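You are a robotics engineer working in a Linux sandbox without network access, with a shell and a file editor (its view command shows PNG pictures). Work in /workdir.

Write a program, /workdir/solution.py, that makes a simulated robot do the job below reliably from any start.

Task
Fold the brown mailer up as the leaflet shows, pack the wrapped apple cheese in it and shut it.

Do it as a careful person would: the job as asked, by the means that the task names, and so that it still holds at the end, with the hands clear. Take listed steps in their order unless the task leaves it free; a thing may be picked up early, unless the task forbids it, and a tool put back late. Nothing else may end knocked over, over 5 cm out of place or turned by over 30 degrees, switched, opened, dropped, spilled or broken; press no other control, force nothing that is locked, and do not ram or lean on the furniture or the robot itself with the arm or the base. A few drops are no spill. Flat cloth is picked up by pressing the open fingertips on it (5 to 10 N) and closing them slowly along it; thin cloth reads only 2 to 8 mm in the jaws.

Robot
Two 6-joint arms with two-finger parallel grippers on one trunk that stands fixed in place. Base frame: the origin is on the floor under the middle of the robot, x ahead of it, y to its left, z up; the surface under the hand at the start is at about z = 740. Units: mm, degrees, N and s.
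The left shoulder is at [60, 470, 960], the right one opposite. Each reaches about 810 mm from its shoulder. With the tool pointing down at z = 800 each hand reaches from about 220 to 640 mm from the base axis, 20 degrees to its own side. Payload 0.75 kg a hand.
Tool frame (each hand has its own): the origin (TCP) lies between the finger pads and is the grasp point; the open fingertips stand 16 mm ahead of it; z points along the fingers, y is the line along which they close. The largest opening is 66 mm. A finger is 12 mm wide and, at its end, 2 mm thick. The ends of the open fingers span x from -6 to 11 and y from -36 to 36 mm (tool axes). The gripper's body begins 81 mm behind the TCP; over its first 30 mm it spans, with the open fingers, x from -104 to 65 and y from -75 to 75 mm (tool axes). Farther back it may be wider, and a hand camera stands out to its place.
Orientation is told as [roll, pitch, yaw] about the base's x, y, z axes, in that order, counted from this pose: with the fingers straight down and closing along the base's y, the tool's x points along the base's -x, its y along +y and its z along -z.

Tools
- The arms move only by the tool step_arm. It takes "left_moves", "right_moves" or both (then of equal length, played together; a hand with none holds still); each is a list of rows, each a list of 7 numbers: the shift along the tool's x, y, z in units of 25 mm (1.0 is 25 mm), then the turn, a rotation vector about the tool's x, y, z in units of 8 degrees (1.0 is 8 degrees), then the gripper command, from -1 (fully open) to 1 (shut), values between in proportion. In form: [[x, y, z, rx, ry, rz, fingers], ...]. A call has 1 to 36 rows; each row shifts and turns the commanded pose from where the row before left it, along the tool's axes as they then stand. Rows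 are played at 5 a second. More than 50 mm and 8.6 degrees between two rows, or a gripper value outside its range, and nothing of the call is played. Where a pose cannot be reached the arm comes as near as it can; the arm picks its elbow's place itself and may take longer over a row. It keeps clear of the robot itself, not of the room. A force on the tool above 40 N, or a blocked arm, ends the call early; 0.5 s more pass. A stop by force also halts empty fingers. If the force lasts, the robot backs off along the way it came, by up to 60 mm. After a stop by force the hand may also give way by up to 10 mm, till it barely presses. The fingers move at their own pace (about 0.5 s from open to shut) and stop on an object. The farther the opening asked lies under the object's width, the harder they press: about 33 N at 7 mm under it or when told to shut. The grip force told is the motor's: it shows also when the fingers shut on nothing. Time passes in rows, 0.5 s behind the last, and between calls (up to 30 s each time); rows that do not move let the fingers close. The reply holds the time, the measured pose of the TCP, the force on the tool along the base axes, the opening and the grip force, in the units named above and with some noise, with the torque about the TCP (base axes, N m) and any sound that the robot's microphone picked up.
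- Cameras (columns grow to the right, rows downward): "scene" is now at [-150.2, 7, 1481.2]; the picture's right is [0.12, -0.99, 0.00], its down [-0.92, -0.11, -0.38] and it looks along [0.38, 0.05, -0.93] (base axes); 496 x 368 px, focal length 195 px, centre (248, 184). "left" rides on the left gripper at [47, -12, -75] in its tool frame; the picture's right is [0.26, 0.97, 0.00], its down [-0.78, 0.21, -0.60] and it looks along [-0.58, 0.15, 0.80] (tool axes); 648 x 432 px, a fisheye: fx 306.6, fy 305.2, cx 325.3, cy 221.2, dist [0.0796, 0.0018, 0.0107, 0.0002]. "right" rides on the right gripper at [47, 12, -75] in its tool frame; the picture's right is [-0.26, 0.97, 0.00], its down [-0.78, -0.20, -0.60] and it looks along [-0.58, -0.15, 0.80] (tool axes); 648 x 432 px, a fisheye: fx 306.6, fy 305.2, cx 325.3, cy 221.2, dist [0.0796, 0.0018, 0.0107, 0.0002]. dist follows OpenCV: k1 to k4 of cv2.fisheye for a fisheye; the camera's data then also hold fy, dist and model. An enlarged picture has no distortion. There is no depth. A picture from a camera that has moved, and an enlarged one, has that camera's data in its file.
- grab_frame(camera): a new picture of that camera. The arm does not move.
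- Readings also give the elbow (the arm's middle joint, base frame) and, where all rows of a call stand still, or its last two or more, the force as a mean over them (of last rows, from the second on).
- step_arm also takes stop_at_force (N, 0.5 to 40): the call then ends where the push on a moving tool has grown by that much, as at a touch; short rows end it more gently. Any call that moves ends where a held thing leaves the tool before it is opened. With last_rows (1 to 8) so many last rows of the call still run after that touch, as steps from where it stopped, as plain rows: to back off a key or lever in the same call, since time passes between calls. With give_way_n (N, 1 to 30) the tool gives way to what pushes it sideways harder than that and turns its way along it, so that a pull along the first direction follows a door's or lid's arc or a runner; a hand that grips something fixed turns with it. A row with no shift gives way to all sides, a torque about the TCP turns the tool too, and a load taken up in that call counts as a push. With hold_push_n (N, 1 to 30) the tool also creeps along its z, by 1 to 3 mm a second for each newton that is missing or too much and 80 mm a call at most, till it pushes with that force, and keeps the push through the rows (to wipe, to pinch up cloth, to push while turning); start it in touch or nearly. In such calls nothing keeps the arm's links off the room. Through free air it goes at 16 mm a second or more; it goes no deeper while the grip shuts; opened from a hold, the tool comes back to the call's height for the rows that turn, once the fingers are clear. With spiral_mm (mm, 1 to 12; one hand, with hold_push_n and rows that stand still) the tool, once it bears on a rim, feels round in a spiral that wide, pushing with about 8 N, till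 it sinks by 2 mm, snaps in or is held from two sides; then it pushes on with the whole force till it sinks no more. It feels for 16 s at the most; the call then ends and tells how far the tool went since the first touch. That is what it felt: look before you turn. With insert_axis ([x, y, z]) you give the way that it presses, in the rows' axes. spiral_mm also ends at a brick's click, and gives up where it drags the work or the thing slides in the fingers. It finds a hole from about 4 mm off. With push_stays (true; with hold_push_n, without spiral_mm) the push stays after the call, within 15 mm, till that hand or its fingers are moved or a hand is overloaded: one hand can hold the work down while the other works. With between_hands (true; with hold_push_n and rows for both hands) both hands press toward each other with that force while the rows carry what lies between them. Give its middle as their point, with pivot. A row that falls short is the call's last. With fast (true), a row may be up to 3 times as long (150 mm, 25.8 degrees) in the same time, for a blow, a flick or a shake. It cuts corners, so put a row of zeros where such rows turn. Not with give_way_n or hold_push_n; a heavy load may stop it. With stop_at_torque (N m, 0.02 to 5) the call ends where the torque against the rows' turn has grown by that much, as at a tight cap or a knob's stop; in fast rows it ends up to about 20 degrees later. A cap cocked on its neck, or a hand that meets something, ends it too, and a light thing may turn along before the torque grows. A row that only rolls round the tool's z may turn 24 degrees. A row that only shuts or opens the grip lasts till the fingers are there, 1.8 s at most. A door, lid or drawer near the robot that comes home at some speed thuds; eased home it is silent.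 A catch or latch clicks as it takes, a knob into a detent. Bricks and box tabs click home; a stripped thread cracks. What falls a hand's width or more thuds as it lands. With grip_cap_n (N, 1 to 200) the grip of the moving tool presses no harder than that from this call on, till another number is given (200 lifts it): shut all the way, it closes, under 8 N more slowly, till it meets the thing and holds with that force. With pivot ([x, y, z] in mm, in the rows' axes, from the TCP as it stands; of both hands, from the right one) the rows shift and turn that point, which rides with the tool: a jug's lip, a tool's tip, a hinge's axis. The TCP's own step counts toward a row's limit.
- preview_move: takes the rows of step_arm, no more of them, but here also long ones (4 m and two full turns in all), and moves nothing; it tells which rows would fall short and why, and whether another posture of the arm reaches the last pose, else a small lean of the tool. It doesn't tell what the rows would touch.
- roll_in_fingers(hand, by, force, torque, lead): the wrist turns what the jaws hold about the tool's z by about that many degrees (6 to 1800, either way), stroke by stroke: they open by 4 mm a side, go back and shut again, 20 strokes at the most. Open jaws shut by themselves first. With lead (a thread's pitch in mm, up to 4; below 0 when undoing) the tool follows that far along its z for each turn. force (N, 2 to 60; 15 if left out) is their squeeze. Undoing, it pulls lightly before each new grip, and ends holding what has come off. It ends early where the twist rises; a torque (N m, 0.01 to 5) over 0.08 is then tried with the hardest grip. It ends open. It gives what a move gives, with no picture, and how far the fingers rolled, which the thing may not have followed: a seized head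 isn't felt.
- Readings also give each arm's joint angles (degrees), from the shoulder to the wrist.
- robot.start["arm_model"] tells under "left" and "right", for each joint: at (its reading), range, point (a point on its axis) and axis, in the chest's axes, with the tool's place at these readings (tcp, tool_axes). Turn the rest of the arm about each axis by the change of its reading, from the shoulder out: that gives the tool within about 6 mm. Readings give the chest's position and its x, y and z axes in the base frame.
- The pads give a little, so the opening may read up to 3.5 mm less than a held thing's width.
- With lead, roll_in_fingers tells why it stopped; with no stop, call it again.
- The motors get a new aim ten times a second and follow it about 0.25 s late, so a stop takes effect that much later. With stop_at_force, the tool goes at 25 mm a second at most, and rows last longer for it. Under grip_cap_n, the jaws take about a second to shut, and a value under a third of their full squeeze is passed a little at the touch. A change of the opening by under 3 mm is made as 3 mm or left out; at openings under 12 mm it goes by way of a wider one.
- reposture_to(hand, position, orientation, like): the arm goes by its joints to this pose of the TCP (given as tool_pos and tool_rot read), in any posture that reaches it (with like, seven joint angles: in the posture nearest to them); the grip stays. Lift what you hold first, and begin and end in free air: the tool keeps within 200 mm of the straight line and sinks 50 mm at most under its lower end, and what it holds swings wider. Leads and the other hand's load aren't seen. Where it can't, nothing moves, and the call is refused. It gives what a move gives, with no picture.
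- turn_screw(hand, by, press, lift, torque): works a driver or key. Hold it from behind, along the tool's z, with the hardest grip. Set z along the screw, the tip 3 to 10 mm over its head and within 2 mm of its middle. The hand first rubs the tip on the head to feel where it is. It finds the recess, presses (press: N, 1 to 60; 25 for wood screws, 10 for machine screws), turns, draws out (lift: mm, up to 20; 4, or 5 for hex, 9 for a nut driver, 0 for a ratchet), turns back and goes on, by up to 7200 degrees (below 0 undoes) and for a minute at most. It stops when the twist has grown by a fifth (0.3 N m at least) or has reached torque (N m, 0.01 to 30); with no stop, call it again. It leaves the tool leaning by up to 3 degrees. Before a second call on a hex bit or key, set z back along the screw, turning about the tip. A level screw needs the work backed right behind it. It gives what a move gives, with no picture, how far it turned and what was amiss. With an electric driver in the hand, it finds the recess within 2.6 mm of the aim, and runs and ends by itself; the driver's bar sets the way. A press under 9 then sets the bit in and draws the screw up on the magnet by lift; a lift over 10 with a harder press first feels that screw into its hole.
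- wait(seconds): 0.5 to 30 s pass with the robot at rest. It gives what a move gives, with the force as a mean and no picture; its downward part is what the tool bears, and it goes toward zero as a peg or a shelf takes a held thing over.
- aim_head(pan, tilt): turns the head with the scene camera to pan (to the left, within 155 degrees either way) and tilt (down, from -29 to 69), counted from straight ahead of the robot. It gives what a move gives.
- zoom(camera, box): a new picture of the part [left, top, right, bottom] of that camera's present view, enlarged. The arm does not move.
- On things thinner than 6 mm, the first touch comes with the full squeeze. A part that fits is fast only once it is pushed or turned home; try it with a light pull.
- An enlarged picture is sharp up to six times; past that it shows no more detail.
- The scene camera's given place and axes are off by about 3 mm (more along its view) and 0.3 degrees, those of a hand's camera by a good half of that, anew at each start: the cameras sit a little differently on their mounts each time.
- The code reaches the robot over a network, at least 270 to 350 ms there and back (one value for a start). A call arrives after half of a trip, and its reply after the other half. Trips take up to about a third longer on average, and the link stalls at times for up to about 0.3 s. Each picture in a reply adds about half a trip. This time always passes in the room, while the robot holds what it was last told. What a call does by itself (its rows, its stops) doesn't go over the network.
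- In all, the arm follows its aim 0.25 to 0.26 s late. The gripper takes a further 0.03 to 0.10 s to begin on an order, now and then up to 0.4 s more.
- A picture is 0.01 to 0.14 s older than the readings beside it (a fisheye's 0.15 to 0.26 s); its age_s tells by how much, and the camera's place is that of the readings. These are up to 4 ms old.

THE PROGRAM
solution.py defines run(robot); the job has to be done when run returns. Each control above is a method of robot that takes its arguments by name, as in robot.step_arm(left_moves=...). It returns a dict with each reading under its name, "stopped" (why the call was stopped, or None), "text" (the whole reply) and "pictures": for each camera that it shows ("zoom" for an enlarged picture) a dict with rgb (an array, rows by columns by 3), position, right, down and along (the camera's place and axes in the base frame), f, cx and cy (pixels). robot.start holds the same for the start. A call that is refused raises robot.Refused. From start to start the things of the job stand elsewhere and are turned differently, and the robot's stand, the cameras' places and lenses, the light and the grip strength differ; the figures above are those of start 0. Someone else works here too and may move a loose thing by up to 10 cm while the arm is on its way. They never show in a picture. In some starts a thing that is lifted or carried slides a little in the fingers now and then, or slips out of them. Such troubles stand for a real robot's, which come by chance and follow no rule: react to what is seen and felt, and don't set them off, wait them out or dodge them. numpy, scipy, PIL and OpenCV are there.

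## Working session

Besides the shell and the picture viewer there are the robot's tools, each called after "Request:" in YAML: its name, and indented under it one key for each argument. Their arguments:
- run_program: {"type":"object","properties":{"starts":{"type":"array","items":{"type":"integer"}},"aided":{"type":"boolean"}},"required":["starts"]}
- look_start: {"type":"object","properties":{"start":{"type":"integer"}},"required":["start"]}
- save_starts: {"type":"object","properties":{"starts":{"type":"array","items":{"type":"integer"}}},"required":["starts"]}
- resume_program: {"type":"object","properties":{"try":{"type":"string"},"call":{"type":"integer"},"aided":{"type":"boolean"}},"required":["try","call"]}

Start 0 reads:
time_s: 0.0
left_tool_pos: [300.4, 472.0, 978.9]
left_tool_rot: [0.1, 1.0, 0.0]
left_contact_force: [-0.4, -0.3, 0.5]
left_wrist_torque: [-0.01, 0.01, 0.01]
left_width: 65.9
left_grip_force: 0.0
left_joint angles: [-0.4, -19.5, 0.0, 125.8, -0.1, 74.7, -0.5]
left_elbow: [16.0, 469.9, 1262.9]
right_tool_pos: [285.2, 21.0, 967.7]
right_tool_rot: [-1.2, 0.6, 0.4]
right_contact_force: [0.2, 0.2, 0.5]
right_wrist_torque: [0.03, 0.0, 0.0]
right_width: 65.9
right_grip_force: 0.0
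right_joint angles: [65.3, 42.3, 0.0, 42.8, 0.1, 96.3, 64.9]
right_elbow: [163.0, -246.2, 1142.0]
chest position: [-0.1, 0.1, 959.9]
chest axes: [[1.0, 0.0, 0.0], [0.0, 1.0, 0.0], [0.0, 0.0, 1.0]]
head pan, tilt: [7.0, 67.7]
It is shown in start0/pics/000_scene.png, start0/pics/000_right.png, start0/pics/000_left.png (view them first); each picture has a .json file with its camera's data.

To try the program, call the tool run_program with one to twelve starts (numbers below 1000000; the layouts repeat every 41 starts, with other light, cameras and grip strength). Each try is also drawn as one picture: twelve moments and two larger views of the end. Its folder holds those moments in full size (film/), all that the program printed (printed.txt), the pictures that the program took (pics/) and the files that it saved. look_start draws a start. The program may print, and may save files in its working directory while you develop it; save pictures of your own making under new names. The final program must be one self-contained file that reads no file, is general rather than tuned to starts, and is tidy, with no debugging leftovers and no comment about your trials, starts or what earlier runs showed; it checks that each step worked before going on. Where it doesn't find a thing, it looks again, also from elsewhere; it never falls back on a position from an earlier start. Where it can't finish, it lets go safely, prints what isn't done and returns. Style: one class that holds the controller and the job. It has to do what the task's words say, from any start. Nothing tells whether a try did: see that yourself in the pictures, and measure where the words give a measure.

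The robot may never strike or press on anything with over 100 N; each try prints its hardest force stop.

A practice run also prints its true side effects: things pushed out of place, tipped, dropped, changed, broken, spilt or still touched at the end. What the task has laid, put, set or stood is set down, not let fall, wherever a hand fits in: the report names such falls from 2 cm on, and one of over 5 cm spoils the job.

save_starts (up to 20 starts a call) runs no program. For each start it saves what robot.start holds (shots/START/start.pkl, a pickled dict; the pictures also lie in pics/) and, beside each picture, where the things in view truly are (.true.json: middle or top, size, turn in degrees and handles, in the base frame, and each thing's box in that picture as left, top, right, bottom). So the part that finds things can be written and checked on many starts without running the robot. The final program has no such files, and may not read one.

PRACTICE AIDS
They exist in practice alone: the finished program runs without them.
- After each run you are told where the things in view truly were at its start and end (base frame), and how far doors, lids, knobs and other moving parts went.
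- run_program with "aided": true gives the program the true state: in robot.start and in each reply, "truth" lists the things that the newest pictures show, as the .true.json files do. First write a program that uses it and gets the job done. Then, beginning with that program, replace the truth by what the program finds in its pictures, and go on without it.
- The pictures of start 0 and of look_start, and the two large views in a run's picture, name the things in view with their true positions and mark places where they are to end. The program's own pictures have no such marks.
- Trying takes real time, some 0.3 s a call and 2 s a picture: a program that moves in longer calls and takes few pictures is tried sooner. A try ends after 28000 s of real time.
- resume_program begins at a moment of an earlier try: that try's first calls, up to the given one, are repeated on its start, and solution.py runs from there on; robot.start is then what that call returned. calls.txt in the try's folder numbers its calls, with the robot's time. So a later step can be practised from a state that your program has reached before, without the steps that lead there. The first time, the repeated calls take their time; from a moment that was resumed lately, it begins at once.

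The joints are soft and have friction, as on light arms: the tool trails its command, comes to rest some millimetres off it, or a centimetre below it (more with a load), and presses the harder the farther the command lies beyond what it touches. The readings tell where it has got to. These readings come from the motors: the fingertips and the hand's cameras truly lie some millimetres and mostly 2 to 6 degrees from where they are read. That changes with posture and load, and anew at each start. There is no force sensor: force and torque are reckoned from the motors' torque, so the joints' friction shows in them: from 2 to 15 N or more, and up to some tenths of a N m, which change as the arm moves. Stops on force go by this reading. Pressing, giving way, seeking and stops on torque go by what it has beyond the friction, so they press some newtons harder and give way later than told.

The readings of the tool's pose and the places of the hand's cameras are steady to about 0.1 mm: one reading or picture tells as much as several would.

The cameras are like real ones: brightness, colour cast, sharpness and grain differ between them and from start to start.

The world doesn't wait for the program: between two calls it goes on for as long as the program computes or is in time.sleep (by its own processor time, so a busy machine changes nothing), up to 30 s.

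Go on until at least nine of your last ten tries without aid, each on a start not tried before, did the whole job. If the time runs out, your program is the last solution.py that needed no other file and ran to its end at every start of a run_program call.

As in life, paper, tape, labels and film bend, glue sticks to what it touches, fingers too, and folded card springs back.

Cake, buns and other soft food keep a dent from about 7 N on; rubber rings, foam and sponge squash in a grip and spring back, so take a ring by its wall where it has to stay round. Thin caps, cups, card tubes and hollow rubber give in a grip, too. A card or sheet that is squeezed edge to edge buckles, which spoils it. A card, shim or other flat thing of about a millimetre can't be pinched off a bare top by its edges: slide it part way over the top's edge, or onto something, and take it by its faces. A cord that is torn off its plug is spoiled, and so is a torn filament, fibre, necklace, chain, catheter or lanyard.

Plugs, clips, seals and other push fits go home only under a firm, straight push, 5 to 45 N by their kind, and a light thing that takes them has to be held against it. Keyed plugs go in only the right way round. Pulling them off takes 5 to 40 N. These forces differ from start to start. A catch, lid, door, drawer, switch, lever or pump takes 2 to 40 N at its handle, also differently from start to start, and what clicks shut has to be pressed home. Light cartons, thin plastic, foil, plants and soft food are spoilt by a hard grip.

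```bash
cd /workdir; ls -laR . | head -50; cat start0/pics/*.json; nproc; free -g; python3 -V; pip list 2>/dev/null
```

```text
.:
total 16
drwxr-xr-x  4 agent agent 4096 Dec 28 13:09 .
drwxr-xr-x 22 root  root  4096 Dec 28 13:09 ..
drwxr-xr-x  2 agent agent 4096 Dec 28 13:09 pics
drwxr-xr-x  3 agent agent 4096 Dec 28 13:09 start0

./pics:
total 8
drwxr-xr-x 2 agent agent 4096 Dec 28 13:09 .
drwxr-xr-x 4 agent agent 4096 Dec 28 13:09 ..

./start0:
total 12
drwxr-xr-x 3 agent agent 4096 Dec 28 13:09 .
drwxr-xr-x 4 agent agent 4096 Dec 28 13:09 ..
drwxr-xr-x 2 agent agent 4096 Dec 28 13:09 pics

./start0/pics:
total 1128
drwxr-xr-x 2 agent agent   4096 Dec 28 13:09 .
drwxr-xr-x 3 agent agent   4096 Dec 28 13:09 ..
-rw-r--r-- 1 agent agent    271 Jan  1  1970 000_left.json
-rw-r--r-- 1 agent agent 435370 Jan  1  1970 000_left.png
-rw-r--r-- 1 agent agent    272 Jan  1  1970 000_right.json
-rw-r--r-- 1 agent agent 369193 Jan  1  1970 000_right.png
-rw-r--r-- 1 agent agent    194 Jan  1  1970 000_scene.json
-rw-r--r-- 1 agent agent 320764 Jan  1  1970 000_scene.png
{"position": [254.5, 458.7, 1053.7], "right": [-0.2566, 0.9665, 0.0052], "down": [0.7849, 0.2053, 0.5845], "along": [0.5638, 0.1541, -0.8114], "f": 306.6, "cx": 325.3, "cy": 221.2, "fy": 305.2, "dist": [0.0796, 0.0018, 0.0107, 0.0002], "model": "fisheye", "age_s": 0.179}{"position": [239.2, 34.3, 1043.7], "right": [0.2482, 0.9684, -0.0233], "down": [0.7831, -0.1865, 0.5932], "along": [0.5702, -0.1654, -0.8047], "f": 306.6, "cx": 325.3, "cy": 221.2, "fy": 305.2, "dist": [0.0796, 0.0018, 0.0107, 0.0002], "model": "fisheye", "age_s": 0.167}{"position": [-150.2, 7.0, 1481.2], "right": [0.122, -0.9925, 0.0], "down": [-0.9183, -0.1128, -0.3796], "along": [0.3767, 0.0463, -0.9252], "f": 195.0, "cx": 248.0, "cy": 184.0, "age_s":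 0.076}2
               total        used        free      shared  buff/cache   available
Mem:               3           0           3           0           0           3
Swap:              0           0           0
Python 3.13.15
```

View /workdir/start0/pics/000_scene.png

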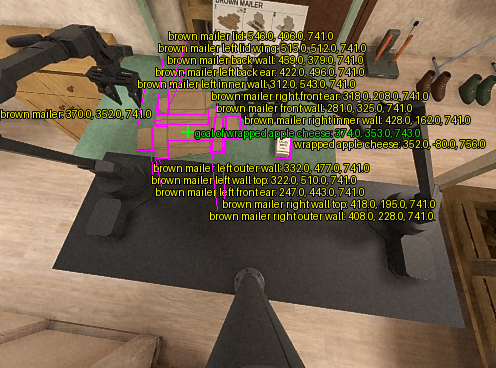

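View /workdir/start0/pics/000_right.png

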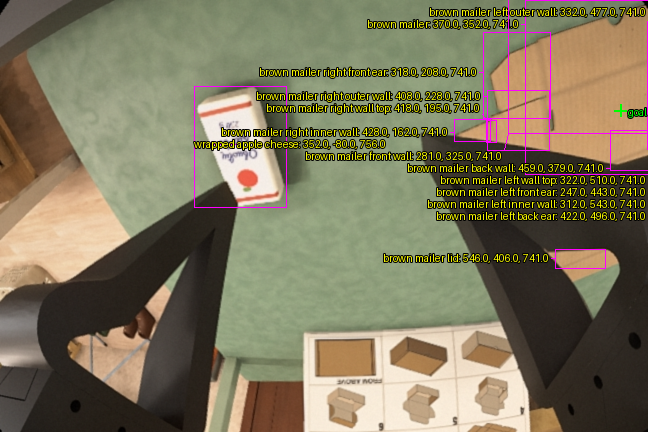

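View /workdir/start0/pics/000_left.png

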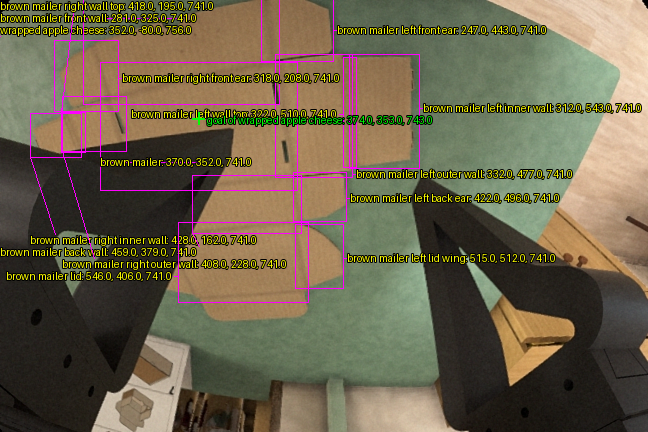

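Request:
save_starts:
  starts: [0,1,2,3,4,5,6,7,8,9,10,11,12,13,14,15,16,17,18,19]

```text
shots/0: start.pkl, pics/000_scene.true.json, pics/000_right.true.json, pics/000_left.true.json
shots/1: start.pkl, pics/000_scene.true.json, pics/000_right.true.json, pics/000_left.true.json
shots/2: start.pkl, pics/000_scene.true.json, pics/000_right.true.json, pics/000_left.true.json
shots/3: start.pkl, pics/000_scene.true.json, pics/000_right.true.json, pics/000_left.true.json
shots/4: start.pkl, pics/000_scene.true.json, pics/000_right.true.json, pics/000_left.true.json
shots/5: start.pkl, pics/000_scene.true.json, pics/000_right.true.json, pics/000_left.true.json
shots/6: start.pkl, pics/000_scene.true.json, pics/000_right.true.json, pics/000_left.true.json
shots/7: start.pkl, pics/000_scene.true.json, pics/000_right.true.json, pics/000_left.true.json
shots/8: start.pkl, pics/000_scene.true.json, pics/000_right.true.json, pics/000_left.true.json
shots/9: start.pkl, pics/000_scene.true.json, pics/000_right.true.json, pics/000_left.true.json
shots/10: start.pkl, pics/000_scene.true.json, pics/000_right.true.json, pics/000_left.true.json
shots/11: start.pkl, pics/000_scene.true.json, pics/000_right.true.json, pics/000_left.true.json
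shots/12: start.pkl, pics/000_scene.true.json, pics/000_right.true.json, pics/000_left.true.json
shots/13: start.pkl, pics/000_scene.true.json, pics/000_right.true.json, pics/000_left.true.json
shots/14: start.pkl, pics/000_scene.true.json, pics/000_right.true.json, pics/000_left.true.json
shots/15: start.pkl, pics/000_scene.true.json, pics/000_right.true.json, pics/000_left.true.json
shots/16: start.pkl, pics/000_scene.true.json, pics/000_right.true.json, pics/000_left.true.json
shots/17: start.pkl, pics/000_scene.true.json, pics/000_right.true.json, pics/000_left.true.json
shots/18: start.pkl, pics/000_scene.true.json, pics/000_right.true.json, pics/000_left.true.json
shots/19: start.pkl, pics/000_scene.true.json, pics/000_right.true.json, pics/000_left.true.json
```

Request:
look_start:
  start: 1

```text
time_s: 0.0
left_tool_pos: [373.4, 377.3, 1036.1]
left_tool_rot: [0.3, 1.1, 0.0]
left_contact_force: [0.3, -0.6, 0.3]
left_wrist_torque: [-0.05, 0.01, 0.0]
left_width: 66.1
left_grip_force: 0.0
left_joint angles: [16.5, -5.2, 0.0, 100.7, 0.0, 85.7, 16.4]
left_elbow: [90.9, 461.1, 1264.1]
right_tool_pos: [285.7, 9.2, 942.4]
right_tool_rot: [-1.3, 0.7, 0.5]
right_contact_force: [0.3, 0.5, 0.3]
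right_wrist_torque: [-0.02, -0.02, 0.02]
right_width: 66.1
right_grip_force: 0.1
right_joint angles: [64.7, 39.0, 0.0, 53.6, 0.1, 88.8, 64.2]
right_elbow: [160.1, -257.1, 1156.1]
chest position: [-0.1, 0.1, 960.0]
chest axes: [[1.0, 0.0, 0.0], [0.0, 1.0, 0.0], [0.0, 0.0, 1.0]]
head pan, tilt: [5.7, 68.1]
pictures: runs/002_start1/pics/000_scene.png, runs/002_start1/pics/000_right.png, runs/002_start1/pics/000_left.png
```

```bash
cd /workdir; ls -R runs shots/0; cat shots/0/pics/000_scene.true.json; echo; python3 -c "
import pickle
s=pickle.load(open('shots/0/start.pkl','rb'))
for k,v in s.items():
    if k!='pictures': print(k,':',v)
print({k:list(v.keys()) for k,v in s['pictures'].items()})
"
```

```text
runs:
002_start1

runs/002_start1:
pics

runs/002_start1/pics:
000_left.json
000_left.png
000_right.json
000_right.png
000_scene.json
000_scene.png

shots/0:
pics
start.pkl

shots/0/pics:
000_left.json
000_left.png
000_left.true.json
000_right.json
000_right.png
000_right.true.json
000_scene.json
000_scene.png
000_scene.true.json
{"time_s": 0.0, "things": [{"name": "brown mailer", "centre": [370.0, 352.0, 741.0], "size": [196.0, 123.0, 3.0], "yaw": -73.0, "tilt": 0, "foot_top_z": [740.0, 743.0], "box": [167, 119, 211, 147]}, {"name": "wrapped apple cheese", "centre": [352.0, -80.0, 756.0], "size": [55.0, 120.0, 32.0], "yaw": -90.0, "tilt": 0, "foot_top_z": [740.0, 772.0], "box": [275, 130, 290, 158]}, {"name": "brown mailer inside", "top": [374.0, 353.0, 743.0], "size": [152.0, 96.0], "yaw": -73.0}, {"name": "brown mailer left outer wall", "centre": [332.0, 477.0, 741.0], "moves": "turns", "axis": [0.96, 0.29, 0.0], "pivot": [341.0, 446.0, 741.0], "now": 0.0, "shut_open": [90.0, 0.0], "box": [153, 124, 167, 149]}, {"name": "brown mailer left wall top", "centre": [322.0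, 510.0, 741.0], "moves": "turns", "axis": [0.96, 0.29, 0.0], "pivot": [323.0, 507.0, 741.0], "now": 0.0, "shut_open": [90.0, 0.0], "box": [151, 127, 153, 149]}, {"name": "brown mailer left front ear", "centre": [247.0, 443.0, 741.0], "handles": [[244.0, 465.0, 741.0]], "moves": "turns", "axis": [0.96, 0.29, 0.0], "pivot": [253.0, 416.0, 741.0], "now": -0.0, "shut_open": [90.0, 0.0], "box": [155, 147, 168, 158]}, {"name": "brown mailer left inner wall", "centre": [312.0, 543.0, 741.0], "handles": [[305.0, 565.0, 741.0]], "moves": "turns", "axis": [0.96, 0.29, 0.0], "pivot": [321.0, 513.0, 741.0], "now": 0.0, "shut_open": [90.0, 0.0], "box": [137, 127, 152, 150]}, {"name": "brown mailer left back ear", "centre": [422.0, 496.0, 741.0], "handles": [[412.0, 516.0, 741.0]], "moves": "turns", "axis": [0.96, 0.29, 0.0], "pivot": [432.0, 470.0, 741.0], "now": 0.0, "shut_open": [90.0, 0.0], "box": [155, 114, 167, 126]}, {"name": "brown mailer front wall", "centre": [281.0, 325.0, 741.0], "moves": "turns", "axis": [-0.29, 0.96, 0.0], "pivot": [311.0, 334.0, 741.0], "now": 0.0, "shut_open": [90.0, 0.0], "box": [168, 140, 212, 159]}, {"name": "brown mailer right front ear", "centre": [318.0, 208.0, 741.0], "handles": [[328.0, 189.0, 741.0]], "moves": "turns", "axis": [-0.96, -0.29, 0.0], "pivot": [308.0, 234.0, 741.0], "now": -0.0, "shut_open": [90.0, 0.0], "box": [211, 139, 224, 152]}, {"name": "brown mailer right inner wall", "centre": [428.0, 162.0, 741.0], "handles": [[435.0, 139.0, 741.0]], "moves": "turns", "axis": [-0.96, -0.29, 0.0], "pivot": [419.0, 191.0, 741.0], "now": 0.0, "shut_open": [90.0, 0.0], "box": [223, 116, 240, 138]}, {"name": "brown mailer back wall", "centre": [459.0, 379.0, 741.0], "moves": "turns", "axis": [0.29, -0.96, 0.0], "pivot": [429.0, 370.0, 741.0],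 "now": -0.0, "shut_open": [90.0, 0.0], "box": [167, 109, 208, 124]}, {"name": "brown mailer right wall top", "centre": [418.0, 195.0, 741.0], "moves": "turns", "axis": [-0.96, -0.29, 0.0], "pivot": [417.0, 198.0, 741.0], "now": 0.0, "shut_open": [90.0, 0.0], "box": [222, 117, 226, 138]}, {"name": "brown mailer left lid wing", "centre": [515.0, 512.0, 741.0], "handles": [[521.0, 537.0, 741.0]], "moves": "turns", "axis": [0.96, 0.29, 0.0], "pivot": [520.0, 489.0, 741.0], "now": 0.0, "shut_open": [90.0, 0.0], "box": [158, 97, 169, 114]}, {"name": "brown mailer right outer wall", "centre": [408.0, 228.0, 741.0], "moves": "turns", "axis": [-0.96, -0.29, 0.0], "pivot": [399.0, 258.0, 741.0], "now": 0.0, "shut_open": [90.0, 0.0], "box": [209, 117, 225, 141]}, {"name": "brown mailer lid", "centre": [546.0, 406.0, 741.0], "moves": "turns", "axis": [0.29, -0.96, 0.0], "pivot": [489.0, 388.0, 741.0], "now": 0.0, "shut_open": [90.0, 0.0], "box": [168, 91, 205, 114]}]}
stopped : None
text : time_s: 0.0
left_tool_pos: [300.4, 472.0, 978.9]
left_tool_rot: [0.1, 1.0, 0.0]
left_contact_force: [-0.4, -0.3, 0.5]
left_wrist_torque: [-0.01, 0.01, 0.01]
left_width: 65.9
left_grip_force: 0.0
left_joint angles: [-0.4, -19.5, 0.0, 125.8, -0.1, 74.7, -0.5]
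left_elbow: [16.0, 469.9, 1262.9]
right_tool_pos: [285.2, 21.0, 967.7]
right_tool_rot: [-1.2, 0.6, 0.4]
right_contact_force: [0.2, 0.2, 0.5]
right_wrist_torque: [0.03, 0.0, 0.0]
right_width: 65.9
right_grip_force: 0.0
right_joint angles: [65.3, 42.3, 0.0, 42.8, 0.1, 96.3, 64.9]
right_elbow: [163.0, -246.2, 1142.0]
chest position: [-0.1, 0.1, 959.9]
chest axes: [[1.0, 0.0, 0.0], [0.0, 1.0, 0.0], [0.0, 0.0, 1.0]]
head pan, tilt: [7.0, 67.7]
time_s : 0.0
left_tool_pos : [300.4, 472.0, 978.9]
left_tool_rot : [0.1, 1.0, 0.0]
left_contact_force : [-0.4, -0.3, 0.5]
left_wrist_torque : [-0.01, 0.01, 0.01]
left_width : 65.9
left_grip_force : 0.0
left_joint angles : [-0.4, -19.5, 0.0, 125.8, -0.1, 74.7, -0.5]
left_elbow : [16.0, 469.9, 1262.9]
right_tool_pos : [285.2, 21.0, 967.7]
right_tool_rot : [-1.2, 0.6, 0.4]
right_contact_force : [0.2, 0.2, 0.5]
right_wrist_torque : [0.03, 0.0, 0.0]
right_width : 65.9
right_grip_force : 0.0
right_joint angles : [65.3, 42.3, 0.0, 42.8, 0.1, 96.3, 64.9]
right_elbow : [163.0, -246.2, 1142.0]
chest position : [-0.1, 0.1, 959.9]
chest axes : [[1.0, 0.0, 0.0], [0.0, 1.0, 0.0], [0.0, 0.0, 1.0]]
head pan, tilt : [7.0, 67.7]
arm_model : {'left': {'at': [-0.45, -19.53, 0.0, 125.8, -0.08, 74.73, -0.46], 'range': [[-175.0, 175.0], [-104.0, 70.0], [0.0, 0.0], [2.0, 178.0], [-175.0, 175.0], [-105.0, 126.0], [-175.0, 175.0]], 'point': [[60.0, 470.0, -48.1], [60.0, 470.0, 0.0], [60.0, 470.0, 0.0], [15.8, 469.7, 302.6], [207.8, 471.2, 246.6], [303.8, 471.9, 218.6], [302.0, 472.0, 113.9]], 'axis': [[0.0, 0.0, -1.0], [-0.0078, 1.0, 0.0], [0.0, 0.0, 0.0], [-0.0078, 1.0, 0.0], [-0.9599, -0.0075, 0.2802], [-0.0074, 1.0, 0.0014], [0.0175, -0.0013, 0.9998]], 'slides': [False, False, False, False, False, False, False], 'tcp': [300.4, 472.2, 18.9], 'tool_axes': [[-0.9999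, -0.0002, 0.0167], [-0.0002, 1.0, 0.0013], [-0.0167, 0.0013, -0.9999]]}, 'right': {'at': [65.33, 42.31, 0.0, 42.76, 0.09, 96.32, 64.87], 'range': [[-175.0, 175.0], [-104.0, 70.0], [0.0, 0.0], [2.0, 178.0], [-175.0, 175.0], [-105.0, 126.0], [-175.0, 175.0]], 'point': [[60.0, -470.0, -48.0], [60.0, -470.0, 0.0], [60.0, -470.0, 0.0], [162.7, -246.5, 181.8], [245.8, -65.4, 198.9], [287.4, 25.2, 207.5], [286.2, 22.9, 102.8]], 'axis': [[0.0, 0.0, 1.0], [-0.9088, 0.4173, 0.0], [0.0, 0.0, 0.0], [-0.9088, 0.4173, 0.0], [0.4158, 0.9054, 0.0859], [-0.9088, 0.4172, 0.0016], [-0.0116, -0.0214, -0.9997]], 'slides': [False, False, False, False, False, False, False], 'tcp': [285.2, 20.9, 7.8], 'tool_axes': [[-0.9999, -0.0074, 0.0109], [-0.0076, 0.9997, -0.0213], [-0.0108, -0.0214, -0.9997]]}}
{'scene': ['position', 'right', 'down', 'along', 'f', 'cx', 'cy', 'age_s', 'rgb'], 'right': ['position', 'right', 'down', 'along', 'f', 'cx', 'cy', 'fy', 'dist', 'model', 'age_s', 'rgb'], 'left': ['position', 'right', 'down', 'along', 'f', 'cx', 'cy', 'fy', 'dist', 'model', 'age_s', 'rgb']}
```

View /workdir/shots/0/pics/000_scene.png

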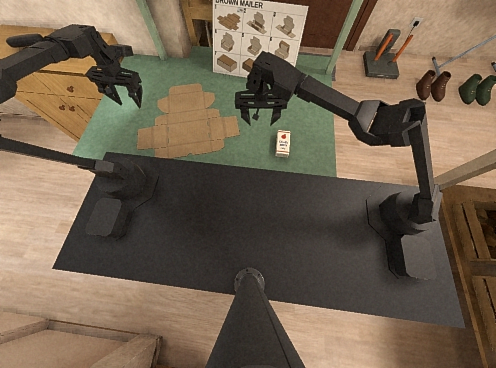

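Request:
save_starts:
  starts: [20,21,22,23,24,25,26,27,28,29,30,31,32,33,34,35,36,37,38,39]

```text
shots/20: start.pkl, pics/000_scene.true.json, pics/000_right.true.json, pics/000_left.true.json
shots/21: start.pkl, pics/000_scene.true.json, pics/000_right.true.json, pics/000_left.true.json
shots/22: start.pkl, pics/000_scene.true.json, pics/000_right.true.json, pics/000_left.true.json
shots/23: start.pkl, pics/000_scene.true.json, pics/000_right.true.json, pics/000_left.true.json
shots/24: start.pkl, pics/000_scene.true.json, pics/000_right.true.json, pics/000_left.true.json
shots/25: start.pkl, pics/000_scene.true.json, pics/000_right.true.json, pics/000_left.true.json
shots/26: start.pkl, pics/000_scene.true.json, pics/000_right.true.json, pics/000_left.true.json
shots/27: start.pkl, pics/000_scene.true.json, pics/000_right.true.json, pics/000_left.true.json
shots/28: start.pkl, pics/000_scene.true.json, pics/000_right.true.json, pics/000_left.true.json
shots/29: start.pkl, pics/000_scene.true.json, pics/000_right.true.json, pics/000_left.true.json
shots/30: start.pkl, pics/000_scene.true.json, pics/000_right.true.json, pics/000_left.true.json
shots/31: start.pkl, pics/000_scene.true.json, pics/000_right.true.json, pics/000_left.true.json
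shots/32: start.pkl, pics/000_scene.true.json, pics/000_right.true.json, pics/000_left.true.json
shots/33: start.pkl, pics/000_scene.true.json, pics/000_right.true.json, pics/000_left.true.json
shots/34: start.pkl, pics/000_scene.true.json, pics/000_right.true.json, pics/000_left.true.json
shots/35: start.pkl, pics/000_scene.true.json, pics/000_right.true.json, pics/000_left.true.json
shots/36: start.pkl, pics/000_scene.true.json, pics/000_right.true.json, pics/000_left.true.json
shots/37: start.pkl, pics/000_scene.true.json, pics/000_right.true.json, pics/000_left.true.json
shots/38: start.pkl, pics/000_scene.true.json, pics/000_right.true.json, pics/000_left.true.json
shots/39: start.pkl, pics/000_scene.true.json, pics/000_right.true.json, pics/000_left.true.json
```

Request:
save_starts:
  starts: [40,41,42,43,44,45,82,83]

```text
shots/40: start.pkl, pics/000_scene.true.json, pics/000_right.true.json, pics/000_left.true.json
shots/41: start.pkl, pics/000_scene.true.json, pics/000_right.true.json, pics/000_left.true.json
shots/42: start.pkl, pics/000_scene.true.json, pics/000_right.true.json, pics/000_left.true.json
shots/43: start.pkl, pics/000_scene.true.json, pics/000_right.true.json, pics/000_left.true.json
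shots/44: start.pkl, pics/000_scene.true.json, pics/000_right.true.json, pics/000_left.true.json
shots/45: start.pkl, pics/000_scene.true.json, pics/000_right.true.json, pics/000_left.true.json
shots/82: start.pkl, pics/000_scene.true.json, pics/000_right.true.json, pics/000_left.true.json
shots/83: start.pkl, pics/000_scene.true.json, pics/000_right.true.json, pics/000_left.true.json
```

```bash
cd /workdir; cat > survey.py <<'E'
import json,pickle,glob,numpy as np
from PIL import Image
ims=[]
for s in list(range(46))+[82,83]:
    th={}
    for c in ['scene','left','right']:
        for t in json.load(open(f'shots/{s}/pics/000_{c}.true.json'))['things']: th[t['name']]=t
    st=pickle.load(open(f'shots/{s}/start.pkl','rb'))
    m=th.get('brown mailer');c=th.get('wrapped apple cheese')
    print(s,m['centre'],m['size'],m['yaw'],'|',c and (c['centre'],c['size'],c['yaw']),len(th),st['left_tool_pos'],st['right_tool_pos'],[n for n in th if 'mailer' not in n and 'cheese' not in n])
    ims.append(st['pictures']['scene']['rgb'])
for k in range(0,48,12):
    g=np.vstack([np.hstack([im[:250] for im in ims[k+r*3:k+r*3+3]]) for r in range(4)])
    Image.fromarray(g).save(f'pics/survey{k}.png')
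E
python3 survey.py
```

```text
0 [370.0, 352.0, 741.0] [196.0, 123.0, 3.0] -73.0 | ([352.0, -80.0, 756.0], [55.0, 120.0, 32.0], -90.0) 16 [300.4, 472.0, 978.9] [285.2, 21.0, 967.7] []
1 [253.0, 213.0, 741.0] [196.0, 123.0, 3.0] -107.0 | ([320.0, -120.0, 756.0], [55.0, 120.0, 32.0], -90.0) 16 [373.4, 377.3, 1036.1] [285.7, 9.2, 942.4] []
2 [438.0, 291.0, 741.0] [196.0, 123.0, 3.0] -80.0 | ([460.0, -80.0, 756.0], [55.0, 120.0, 32.0], -86.0) 16 [344.2, 338.8, 1053.9] [284.0, 32.3, 942.4] []
3 [316.0, 167.0, 741.0] [196.0, 123.0, 3.0] -109.0 | ([363.0, -175.0, 756.0], [55.0, 120.0, 32.0], -94.0) 16 [377.5, 290.8, 1003.3] [286.8, -26.1, 1066.4] []
4 [320.0, 169.0, 741.0] [196.0, 123.0, 3.0] -82.0 | ([331.0, -184.0, 756.0], [55.0, 120.0, 32.0], -98.0) 16 [410.9, 376.9, 980.9] [348.1, -44.9, 966.6] []
5 [306.0, 289.0, 741.0] [196.0, 123.0, 3.0] -80.0 | ([296.0, -134.0, 756.0], [55.0, 120.0, 32.0], -100.0) 16 [329.2, 362.5, 999.9] [286.3, 3.1, 942.8] []
6 [302.0, 210.0, 741.0] [196.0, 123.0, 3.0] -99.0 | ([306.0, -134.0, 756.0], [55.0, 120.0, 32.0], -95.0) 16 [368.9, 435.8, 993.3] [285.9, 18.3, 985.3] []
7 [369.0, 133.0, 741.0] [196.0, 123.0, 3.0] -74.0 | ([378.0, -227.0, 756.0], [55.0, 120.0, 32.0], -94.0) 16 [362.0, 209.0, 976.5] [334.7, -110.6, 985.9] []
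8 [282.0, 168.0, 741.0] [196.0, 123.0, 3.0] -82.0 | ([320.0, -220.0, 756.0], [55.0, 120.0, 32.0], -90.0) 16 [358.2, 271.0, 1048.8] [281.6, -64.2, 1053.6] []
9 [398.0, 308.0, 741.0] [196.0, 123.0, 3.0] -79.0 | ([420.0, -70.0, 756.0], [55.0, 120.0, 32.0], -90.0) 16 [350.1, 391.3, 990.2] [282.9, 42.1, 942.3] []
10 [376.0, 112.0, 741.0] [196.0, 123.0, 3.0] -72.0 | ([359.0, -234.0, 756.0], [55.0, 120.0, 32.0], -103.0) 16 [366.8, 199.6, 998.3] [341.3, -87.6, 1014.9] []
11 [371.0, 139.0, 741.0] [196.0, 123.0, 3.0] -63.0 | ([391.0, -227.0, 756.0], [55.0, 120.0, 32.0], -92.0) 16 [396.3, 289.1, 988.7] [328.9, -126.8, 1024.2] []
12 [252.0, 242.0, 741.0] [196.0, 123.0, 3.0] -106.0 | ([256.0, -131.0, 756.0], [55.0, 120.0, 32.0], -86.0) 16 [273.5, 397.5, 1056.4] [284.1, 34.7, 942.2] []
13 [343.0, 296.0, 741.0] [196.0, 123.0, 3.0] -102.0 | ([370.0, -120.0, 756.0], [55.0, 120.0, 32.0], -90.0) 16 [366.8, 452.4, 1006.2] [285.0, 29.6, 980.8] []
14 [361.0, 85.0, 741.0] [196.0, 123.0, 3.0] -64.0 | ([418.0, -274.0, 756.0], [55.0, 120.0, 32.0], -87.0) 16 [334.6, 113.4, 979.9] [326.7, -134.7, 1011.3] []
15 [316.0, 212.0, 741.0] [196.0, 123.0, 3.0] -72.0 | ([365.0, -129.0, 756.0], [55.0, 120.0, 32.0], -99.0) 16 [339.8, 388.0, 971.3] [349.4, -31.8, 966.2] []
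16 [335.0, 203.0, 741.0] [196.0, 123.0, 3.0] -109.0 | ([370.0, -170.0, 756.0], [55.0, 120.0, 32.0], -90.0) 16 [439.6, 355.6, 1025.2] [350.5, -15.5, 975.5] []
17 [264.0, 281.0, 741.0] [196.0, 123.0, 3.0] -109.0 | ([310.0, -78.0, 756.0], [55.0, 120.0, 32.0], -96.0) 16 [309.8, 370.6, 1023.6] [287.0, -0.7, 983.9] []
18 [324.0, 276.0, 741.0] [196.0, 123.0, 3.0] -110.0 | ([281.0, -85.0, 756.0], [55.0, 120.0, 32.0], -96.0) 16 [376.3, 417.8, 982.4] [285.9, 17.4, 976.5] []
19 [282.0, 215.0, 741.0] [196.0, 123.0, 3.0] -104.0 | ([303.0, -128.0, 756.0], [55.0, 120.0, 32.0], -99.0) 16 [316.8, 407.5, 1000.7] [287.4, -6.2, 1044.0] []
20 [269.0, 210.0, 741.0] [196.0, 123.0, 3.0] -121.0 | ([272.0, -133.0, 756.0], [55.0, 120.0, 32.0], -103.0) 16 [353.2, 457.7, 1006.7] [284.8, 24.3, 941.7] []
21 [332.0, 249.0, 741.0] [196.0, 123.0, 3.0] -123.0 | ([369.0, -123.0, 756.0], [55.0, 120.0, 32.0], -90.0) 16 [361.2, 358.4, 976.4] [285.7, 16.3, 942.2] []
22 [374.0, 138.0, 741.0] [196.0, 123.0, 3.0] -77.0 | ([361.0, -281.0, 756.0], [55.0, 120.0, 32.0], -88.0) 16 [355.7, 220.1, 1056.3] [330.3, -124.4, 1010.1] []
23 [409.0, 206.0, 741.0] [196.0, 123.0, 3.0] -64.0 | ([442.0, -179.0, 756.0], [55.0, 120.0, 32.0], -97.0) 16 [329.8, 257.0, 1062.5] [287.2, -15.7, 1049.3] []
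24 [398.0, 213.0, 741.0] [196.0, 123.0, 3.0] -80.0 | ([420.0, -170.0, 756.0], [55.0, 120.0, 32.0], -90.0) 16 [420.9, 337.0, 1029.1] [280.5, -63.0, 944.5] []
25 [429.0, 186.0, 741.0] [196.0, 123.0, 3.0] -70.0 | ([459.0, -174.0, 756.0], [55.0, 120.0, 32.0], -94.0) 16 [355.6, 219.7, 1007.0] [343.8, -74.0, 996.8] []
26 [455.0, 258.0, 741.0] [196.0, 123.0, 3.0] -67.0 | ([456.0, -83.0, 756.0], [55.0, 120.0, 32.0], -90.0) 16 [401.6, 335.2, 982.6] [350.6, -0.9, 978.6] []
27 [313.0, 128.0, 741.0] [196.0, 123.0, 3.0] -105.0 | ([320.0, -270.0, 756.0], [55.0, 120.0, 32.0], -90.0) 16 [309.4, 172.8, 1064.5] [340.1, -93.4, 1024.5] []
28 [403.0, 206.0, 741.0] [196.0, 123.0, 3.0] -63.0 | ([379.0, -231.0, 756.0], [55.0, 120.0, 32.0], -100.0) 16 [402.9, 261.7, 1040.2] [347.6, -54.8, 1034.1] []
29 [410.0, 317.0, 741.0] [196.0, 123.0, 3.0] -55.0 | ([360.0, -72.0, 756.0], [55.0, 120.0, 32.0], -91.0) 16 [270.4, 421.0, 971.1] [284.5, 30.4, 942.3] []
30 [279.0, 319.0, 741.0] [196.0, 123.0, 3.0] -107.0 | ([320.0, -70.0, 756.0], [55.0, 120.0, 32.0], -90.0) 16 [283.1, 372.0, 1041.7] [282.1, 43.6, 941.7] []
31 [310.0, 336.0, 741.0] [196.0, 123.0, 3.0] -112.0 | ([320.0, -70.0, 756.0], [55.0, 120.0, 32.0], -90.0) 16 [362.8, 384.9, 1074.0] [280.9, 54.8, 941.7] []
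32 [378.0, 292.0, 741.0] [196.0, 123.0, 3.0] -120.0 | ([413.0, -126.0, 756.0], [55.0, 120.0, 32.0], -91.0) 16 [370.1, 424.0, 1022.7] [284.2, 34.8, 970.4] []
33 [357.0, 164.0, 741.0] [196.0, 123.0, 3.0] -79.0 | ([370.0, -170.0, 756.0], [55.0, 120.0, 32.0], -90.0) 16 [305.0, 180.6, 1070.0] [283.7, -50.2, 1039.2] []
34 [310.0, 280.0, 741.0] [196.0, 123.0, 3.0] -101.0 | ([360.0, -77.0, 756.0], [55.0, 120.0, 32.0], -86.0) 16 [341.0, 358.1, 1026.2] [283.9, 38.5, 964.0] []
35 [278.0, 237.0, 741.0] [196.0, 123.0, 3.0] -69.0 | ([312.0, -124.0, 756.0], [55.0, 120.0, 32.0], -91.0) 16 [355.7, 373.8, 997.1] [283.8, 36.1, 942.1] []
36 [358.0, 153.0, 741.0] [196.0, 123.0, 3.0] -87.0 | ([371.0, -229.0, 756.0], [55.0, 120.0, 32.0], -86.0) 16 [395.5, 298.9, 1003.2] [345.2, -66.4, 984.9] []
37 [330.0, 196.0, 741.0] [196.0, 123.0, 3.0] -109.0 | ([334.0, -184.0, 756.0], [55.0, 120.0, 32.0], -89.0) 16 [433.5, 300.4, 990.1] [286.1, -26.6, 1011.9] []
38 [318.0, 247.0, 741.0] [196.0, 123.0, 3.0] -77.0 | ([341.0, -133.0, 756.0], [55.0, 120.0, 32.0], -87.0) 16 [310.3, 374.6, 1018.3] [287.2, -10.8, 999.6] []
39 [320.0, 117.0, 741.0] [196.0, 123.0, 3.0] -89.0 | ([266.0, -230.0, 756.0], [55.0, 120.0, 32.0], -92.0) 16 [320.3, 150.0, 1031.2] [276.8, -80.8, 1037.0] []
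40 [382.0, 159.0, 741.0] [196.0, 123.0, 3.0] -86.0 | ([418.0, -226.0, 756.0], [55.0, 120.0, 32.0], -94.0) 16 [398.0, 283.1, 1003.3] [273.9, -92.8, 1066.1] []
41 [370.0, 352.0, 741.0] [196.0, 123.0, 3.0] -73.0 | ([352.0, -80.0, 756.0], [55.0, 120.0, 32.0], -90.0) 16 [297.9, 459.9, 1029.5] [282.7, 42.2, 941.8] []
42 [253.0, 213.0, 741.0] [196.0, 123.0, 3.0] -107.0 | ([320.0, -120.0, 756.0], [55.0, 120.0, 32.0], -90.0) 16 [331.4, 426.4, 1062.5] [284.4, 29.3, 942.1] []
43 [438.0, 291.0, 741.0] [196.0, 123.0, 3.0] -80.0 | ([460.0, -80.0, 756.0], [55.0, 120.0, 32.0], -86.0) 16 [346.5, 439.5, 1005.4] [287.0, -4.1, 1007.2] []
44 [316.0, 167.0, 741.0] [196.0, 123.0, 3.0] -109.0 | ([363.0, -175.0, 756.0], [55.0, 120.0, 32.0], -94.0) 16 [364.3, 260.7, 1007.7] [345.3, -65.9, 988.4] []
45 [320.0, 169.0, 741.0] [196.0, 123.0, 3.0] -82.0 | ([331.0, -184.0, 756.0], [55.0, 120.0, 32.0], -98.0) 16 [411.8, 355.3, 1006.3] [351.1, -22.9, 1028.4] []
82 [370.0, 352.0, 741.0] [196.0, 123.0, 3.0] -73.0 | ([352.0, -80.0, 756.0], [55.0, 120.0, 32.0], -90.0) 16 [363.9, 380.0, 1076.1] [286.6, 4.1, 988.9] []
83 [253.0, 213.0, 741.0] [196.0, 123.0, 3.0] -107.0 | ([320.0, -120.0, 756.0], [55.0, 120.0, 32.0], -90.0) 16 [342.4, 457.0, 1045.9] [282.9, 39.5, 941.6] []
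```

View /workdir/pics/survey0.png

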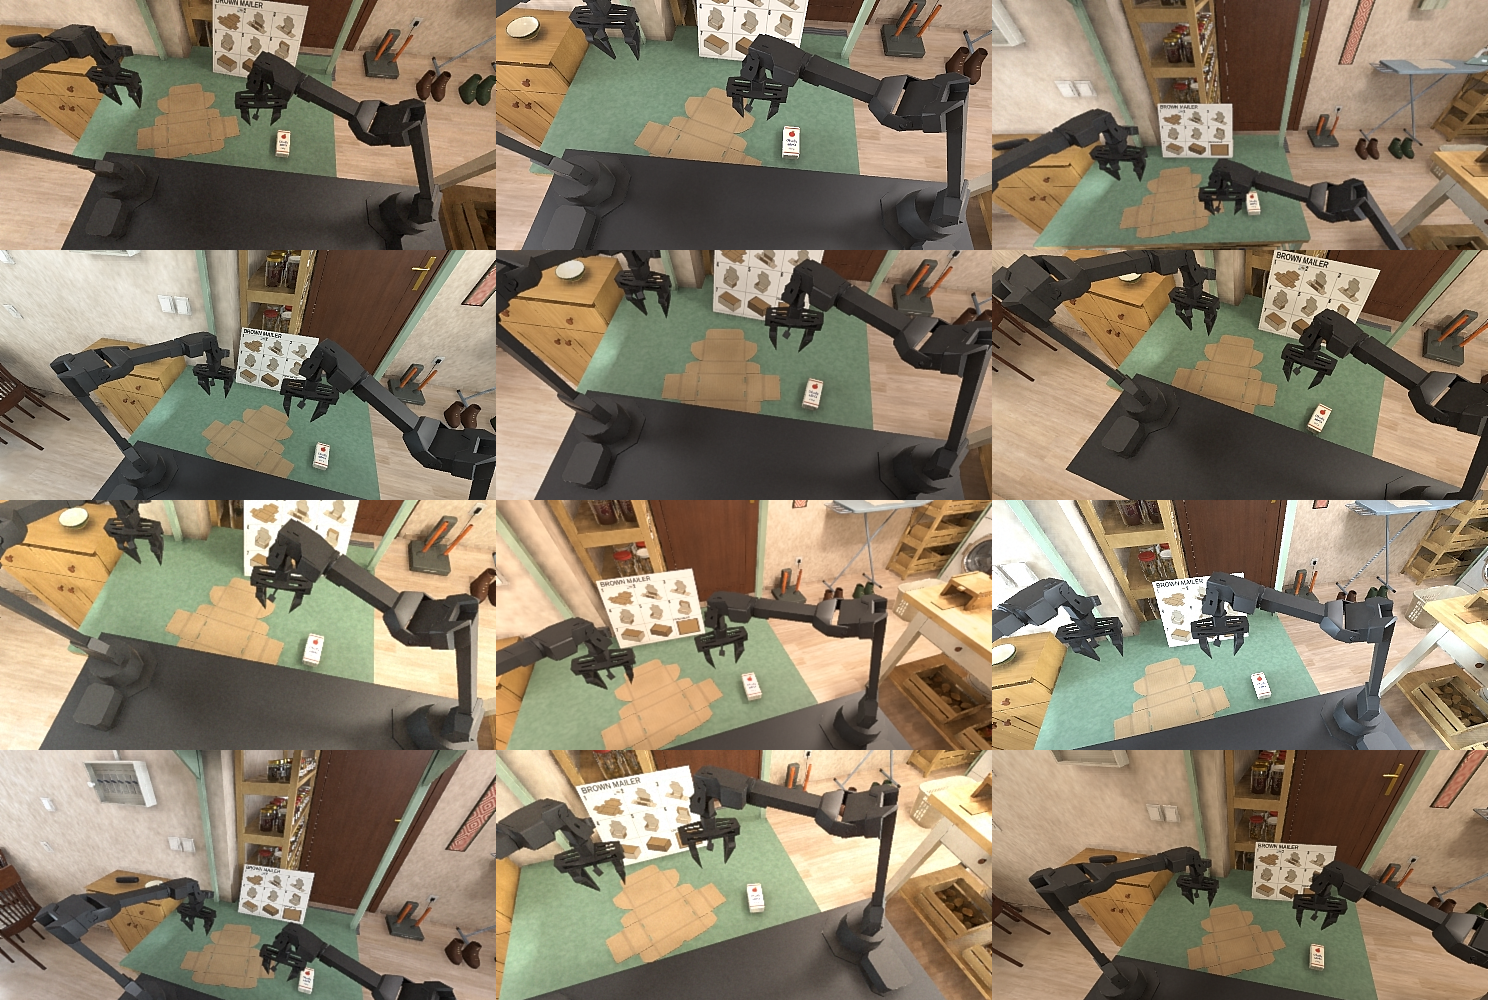

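View /workdir/pics/survey24.png

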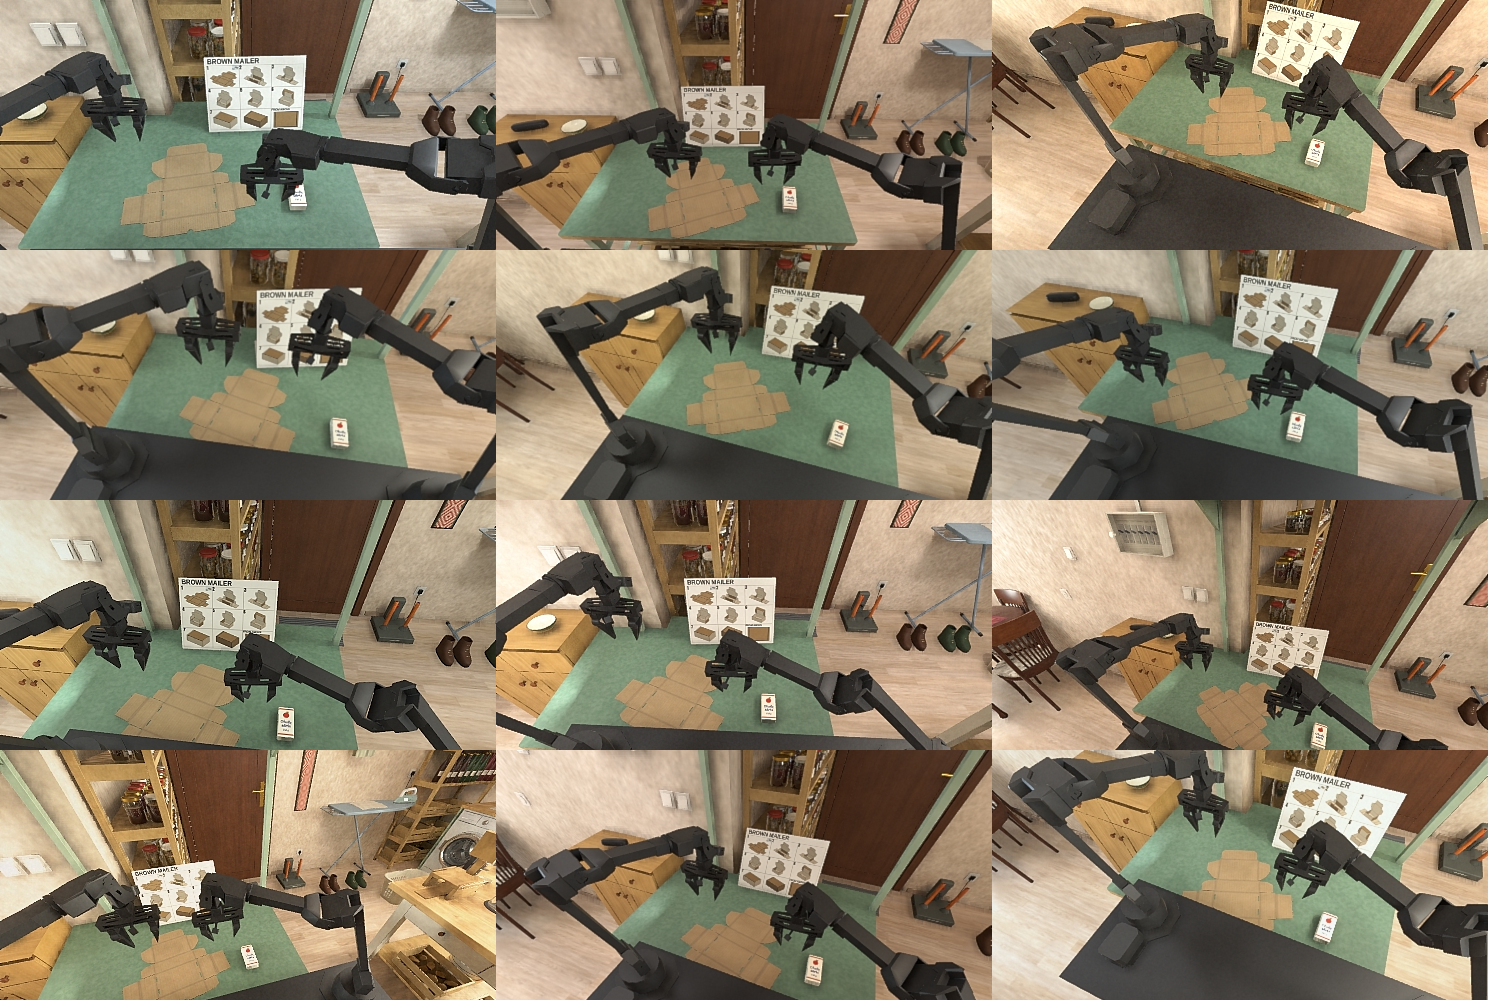

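```bash
cd /workdir; cat > solution.py <<'E'
import numpy as np, os, sys
from scipy.spatial.transform import Rotation as Rot
R0=np.diag([-1.,1,-1])
def rotm(rpy): return Rot.from_euler('xyz',rpy,degrees=True).as_matrix()@R0
def rows(p0,Ra,p1,Rb,g=-1):
    rv=Rot.from_matrix(Ra.T@Rb).as_rotvec(degrees=True)
    n=int(max(np.linalg.norm(p1-p0)/30,np.linalg.norm(rv)/7,1))+1
    out=[];R=Ra
    for i in range(n):
        out.append(list(R.T@(p1-p0)/n/25)+list(rv/n/8)+[g])
        R=R@Rot.from_rotvec(rv/n,degrees=True).as_matrix()
    return out
def run(robot):
    print(os.getcwd(), os.listdir('.'), sys.path, sys.version)
    print([a for a in dir(robot) if not a.startswith('_')])
    s=robot.start
    r=robot.step_arm(right_moves=rows(np.array(s['right_tool_pos']),rotm(s['right_tool_rot']),np.array([330,-350,1000.]),rotm([0,0,0])))
    print(r['text'])
    print({k:(v if k not in('pictures','text') else list(v)[:3]) for k,v in r.items()})
    r=robot.step_arm(left_moves=rows(np.array(s['left_tool_pos']),rotm(s['left_tool_rot']),np.array([330,560,1000.]),rotm([0,0,0])))
    print(r['text'])
    r=robot.grab_frame(camera='scene'); print(r['text'])
    r=robot.zoom(camera='scene',box=[195,50,315,140]); print(r['text'],{k:v for k,v in r['pictures']['zoom'].items() if k!='rgb'},r['pictures']['zoom']['rgb'].shape)
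    r=robot.zoom(camera='scene',box=[200,55,280,115])
    r=robot.zoom(camera='scene',box=[230,55,310,115])
    r=robot.zoom(camera='scene',box=[200,85,280,145])
    r=robot.zoom(camera='scene',box=[230,85,310,145])
    r=robot.zoom(camera='scene',box=[110,135,270,245])
E
```

```text
(no output)
```

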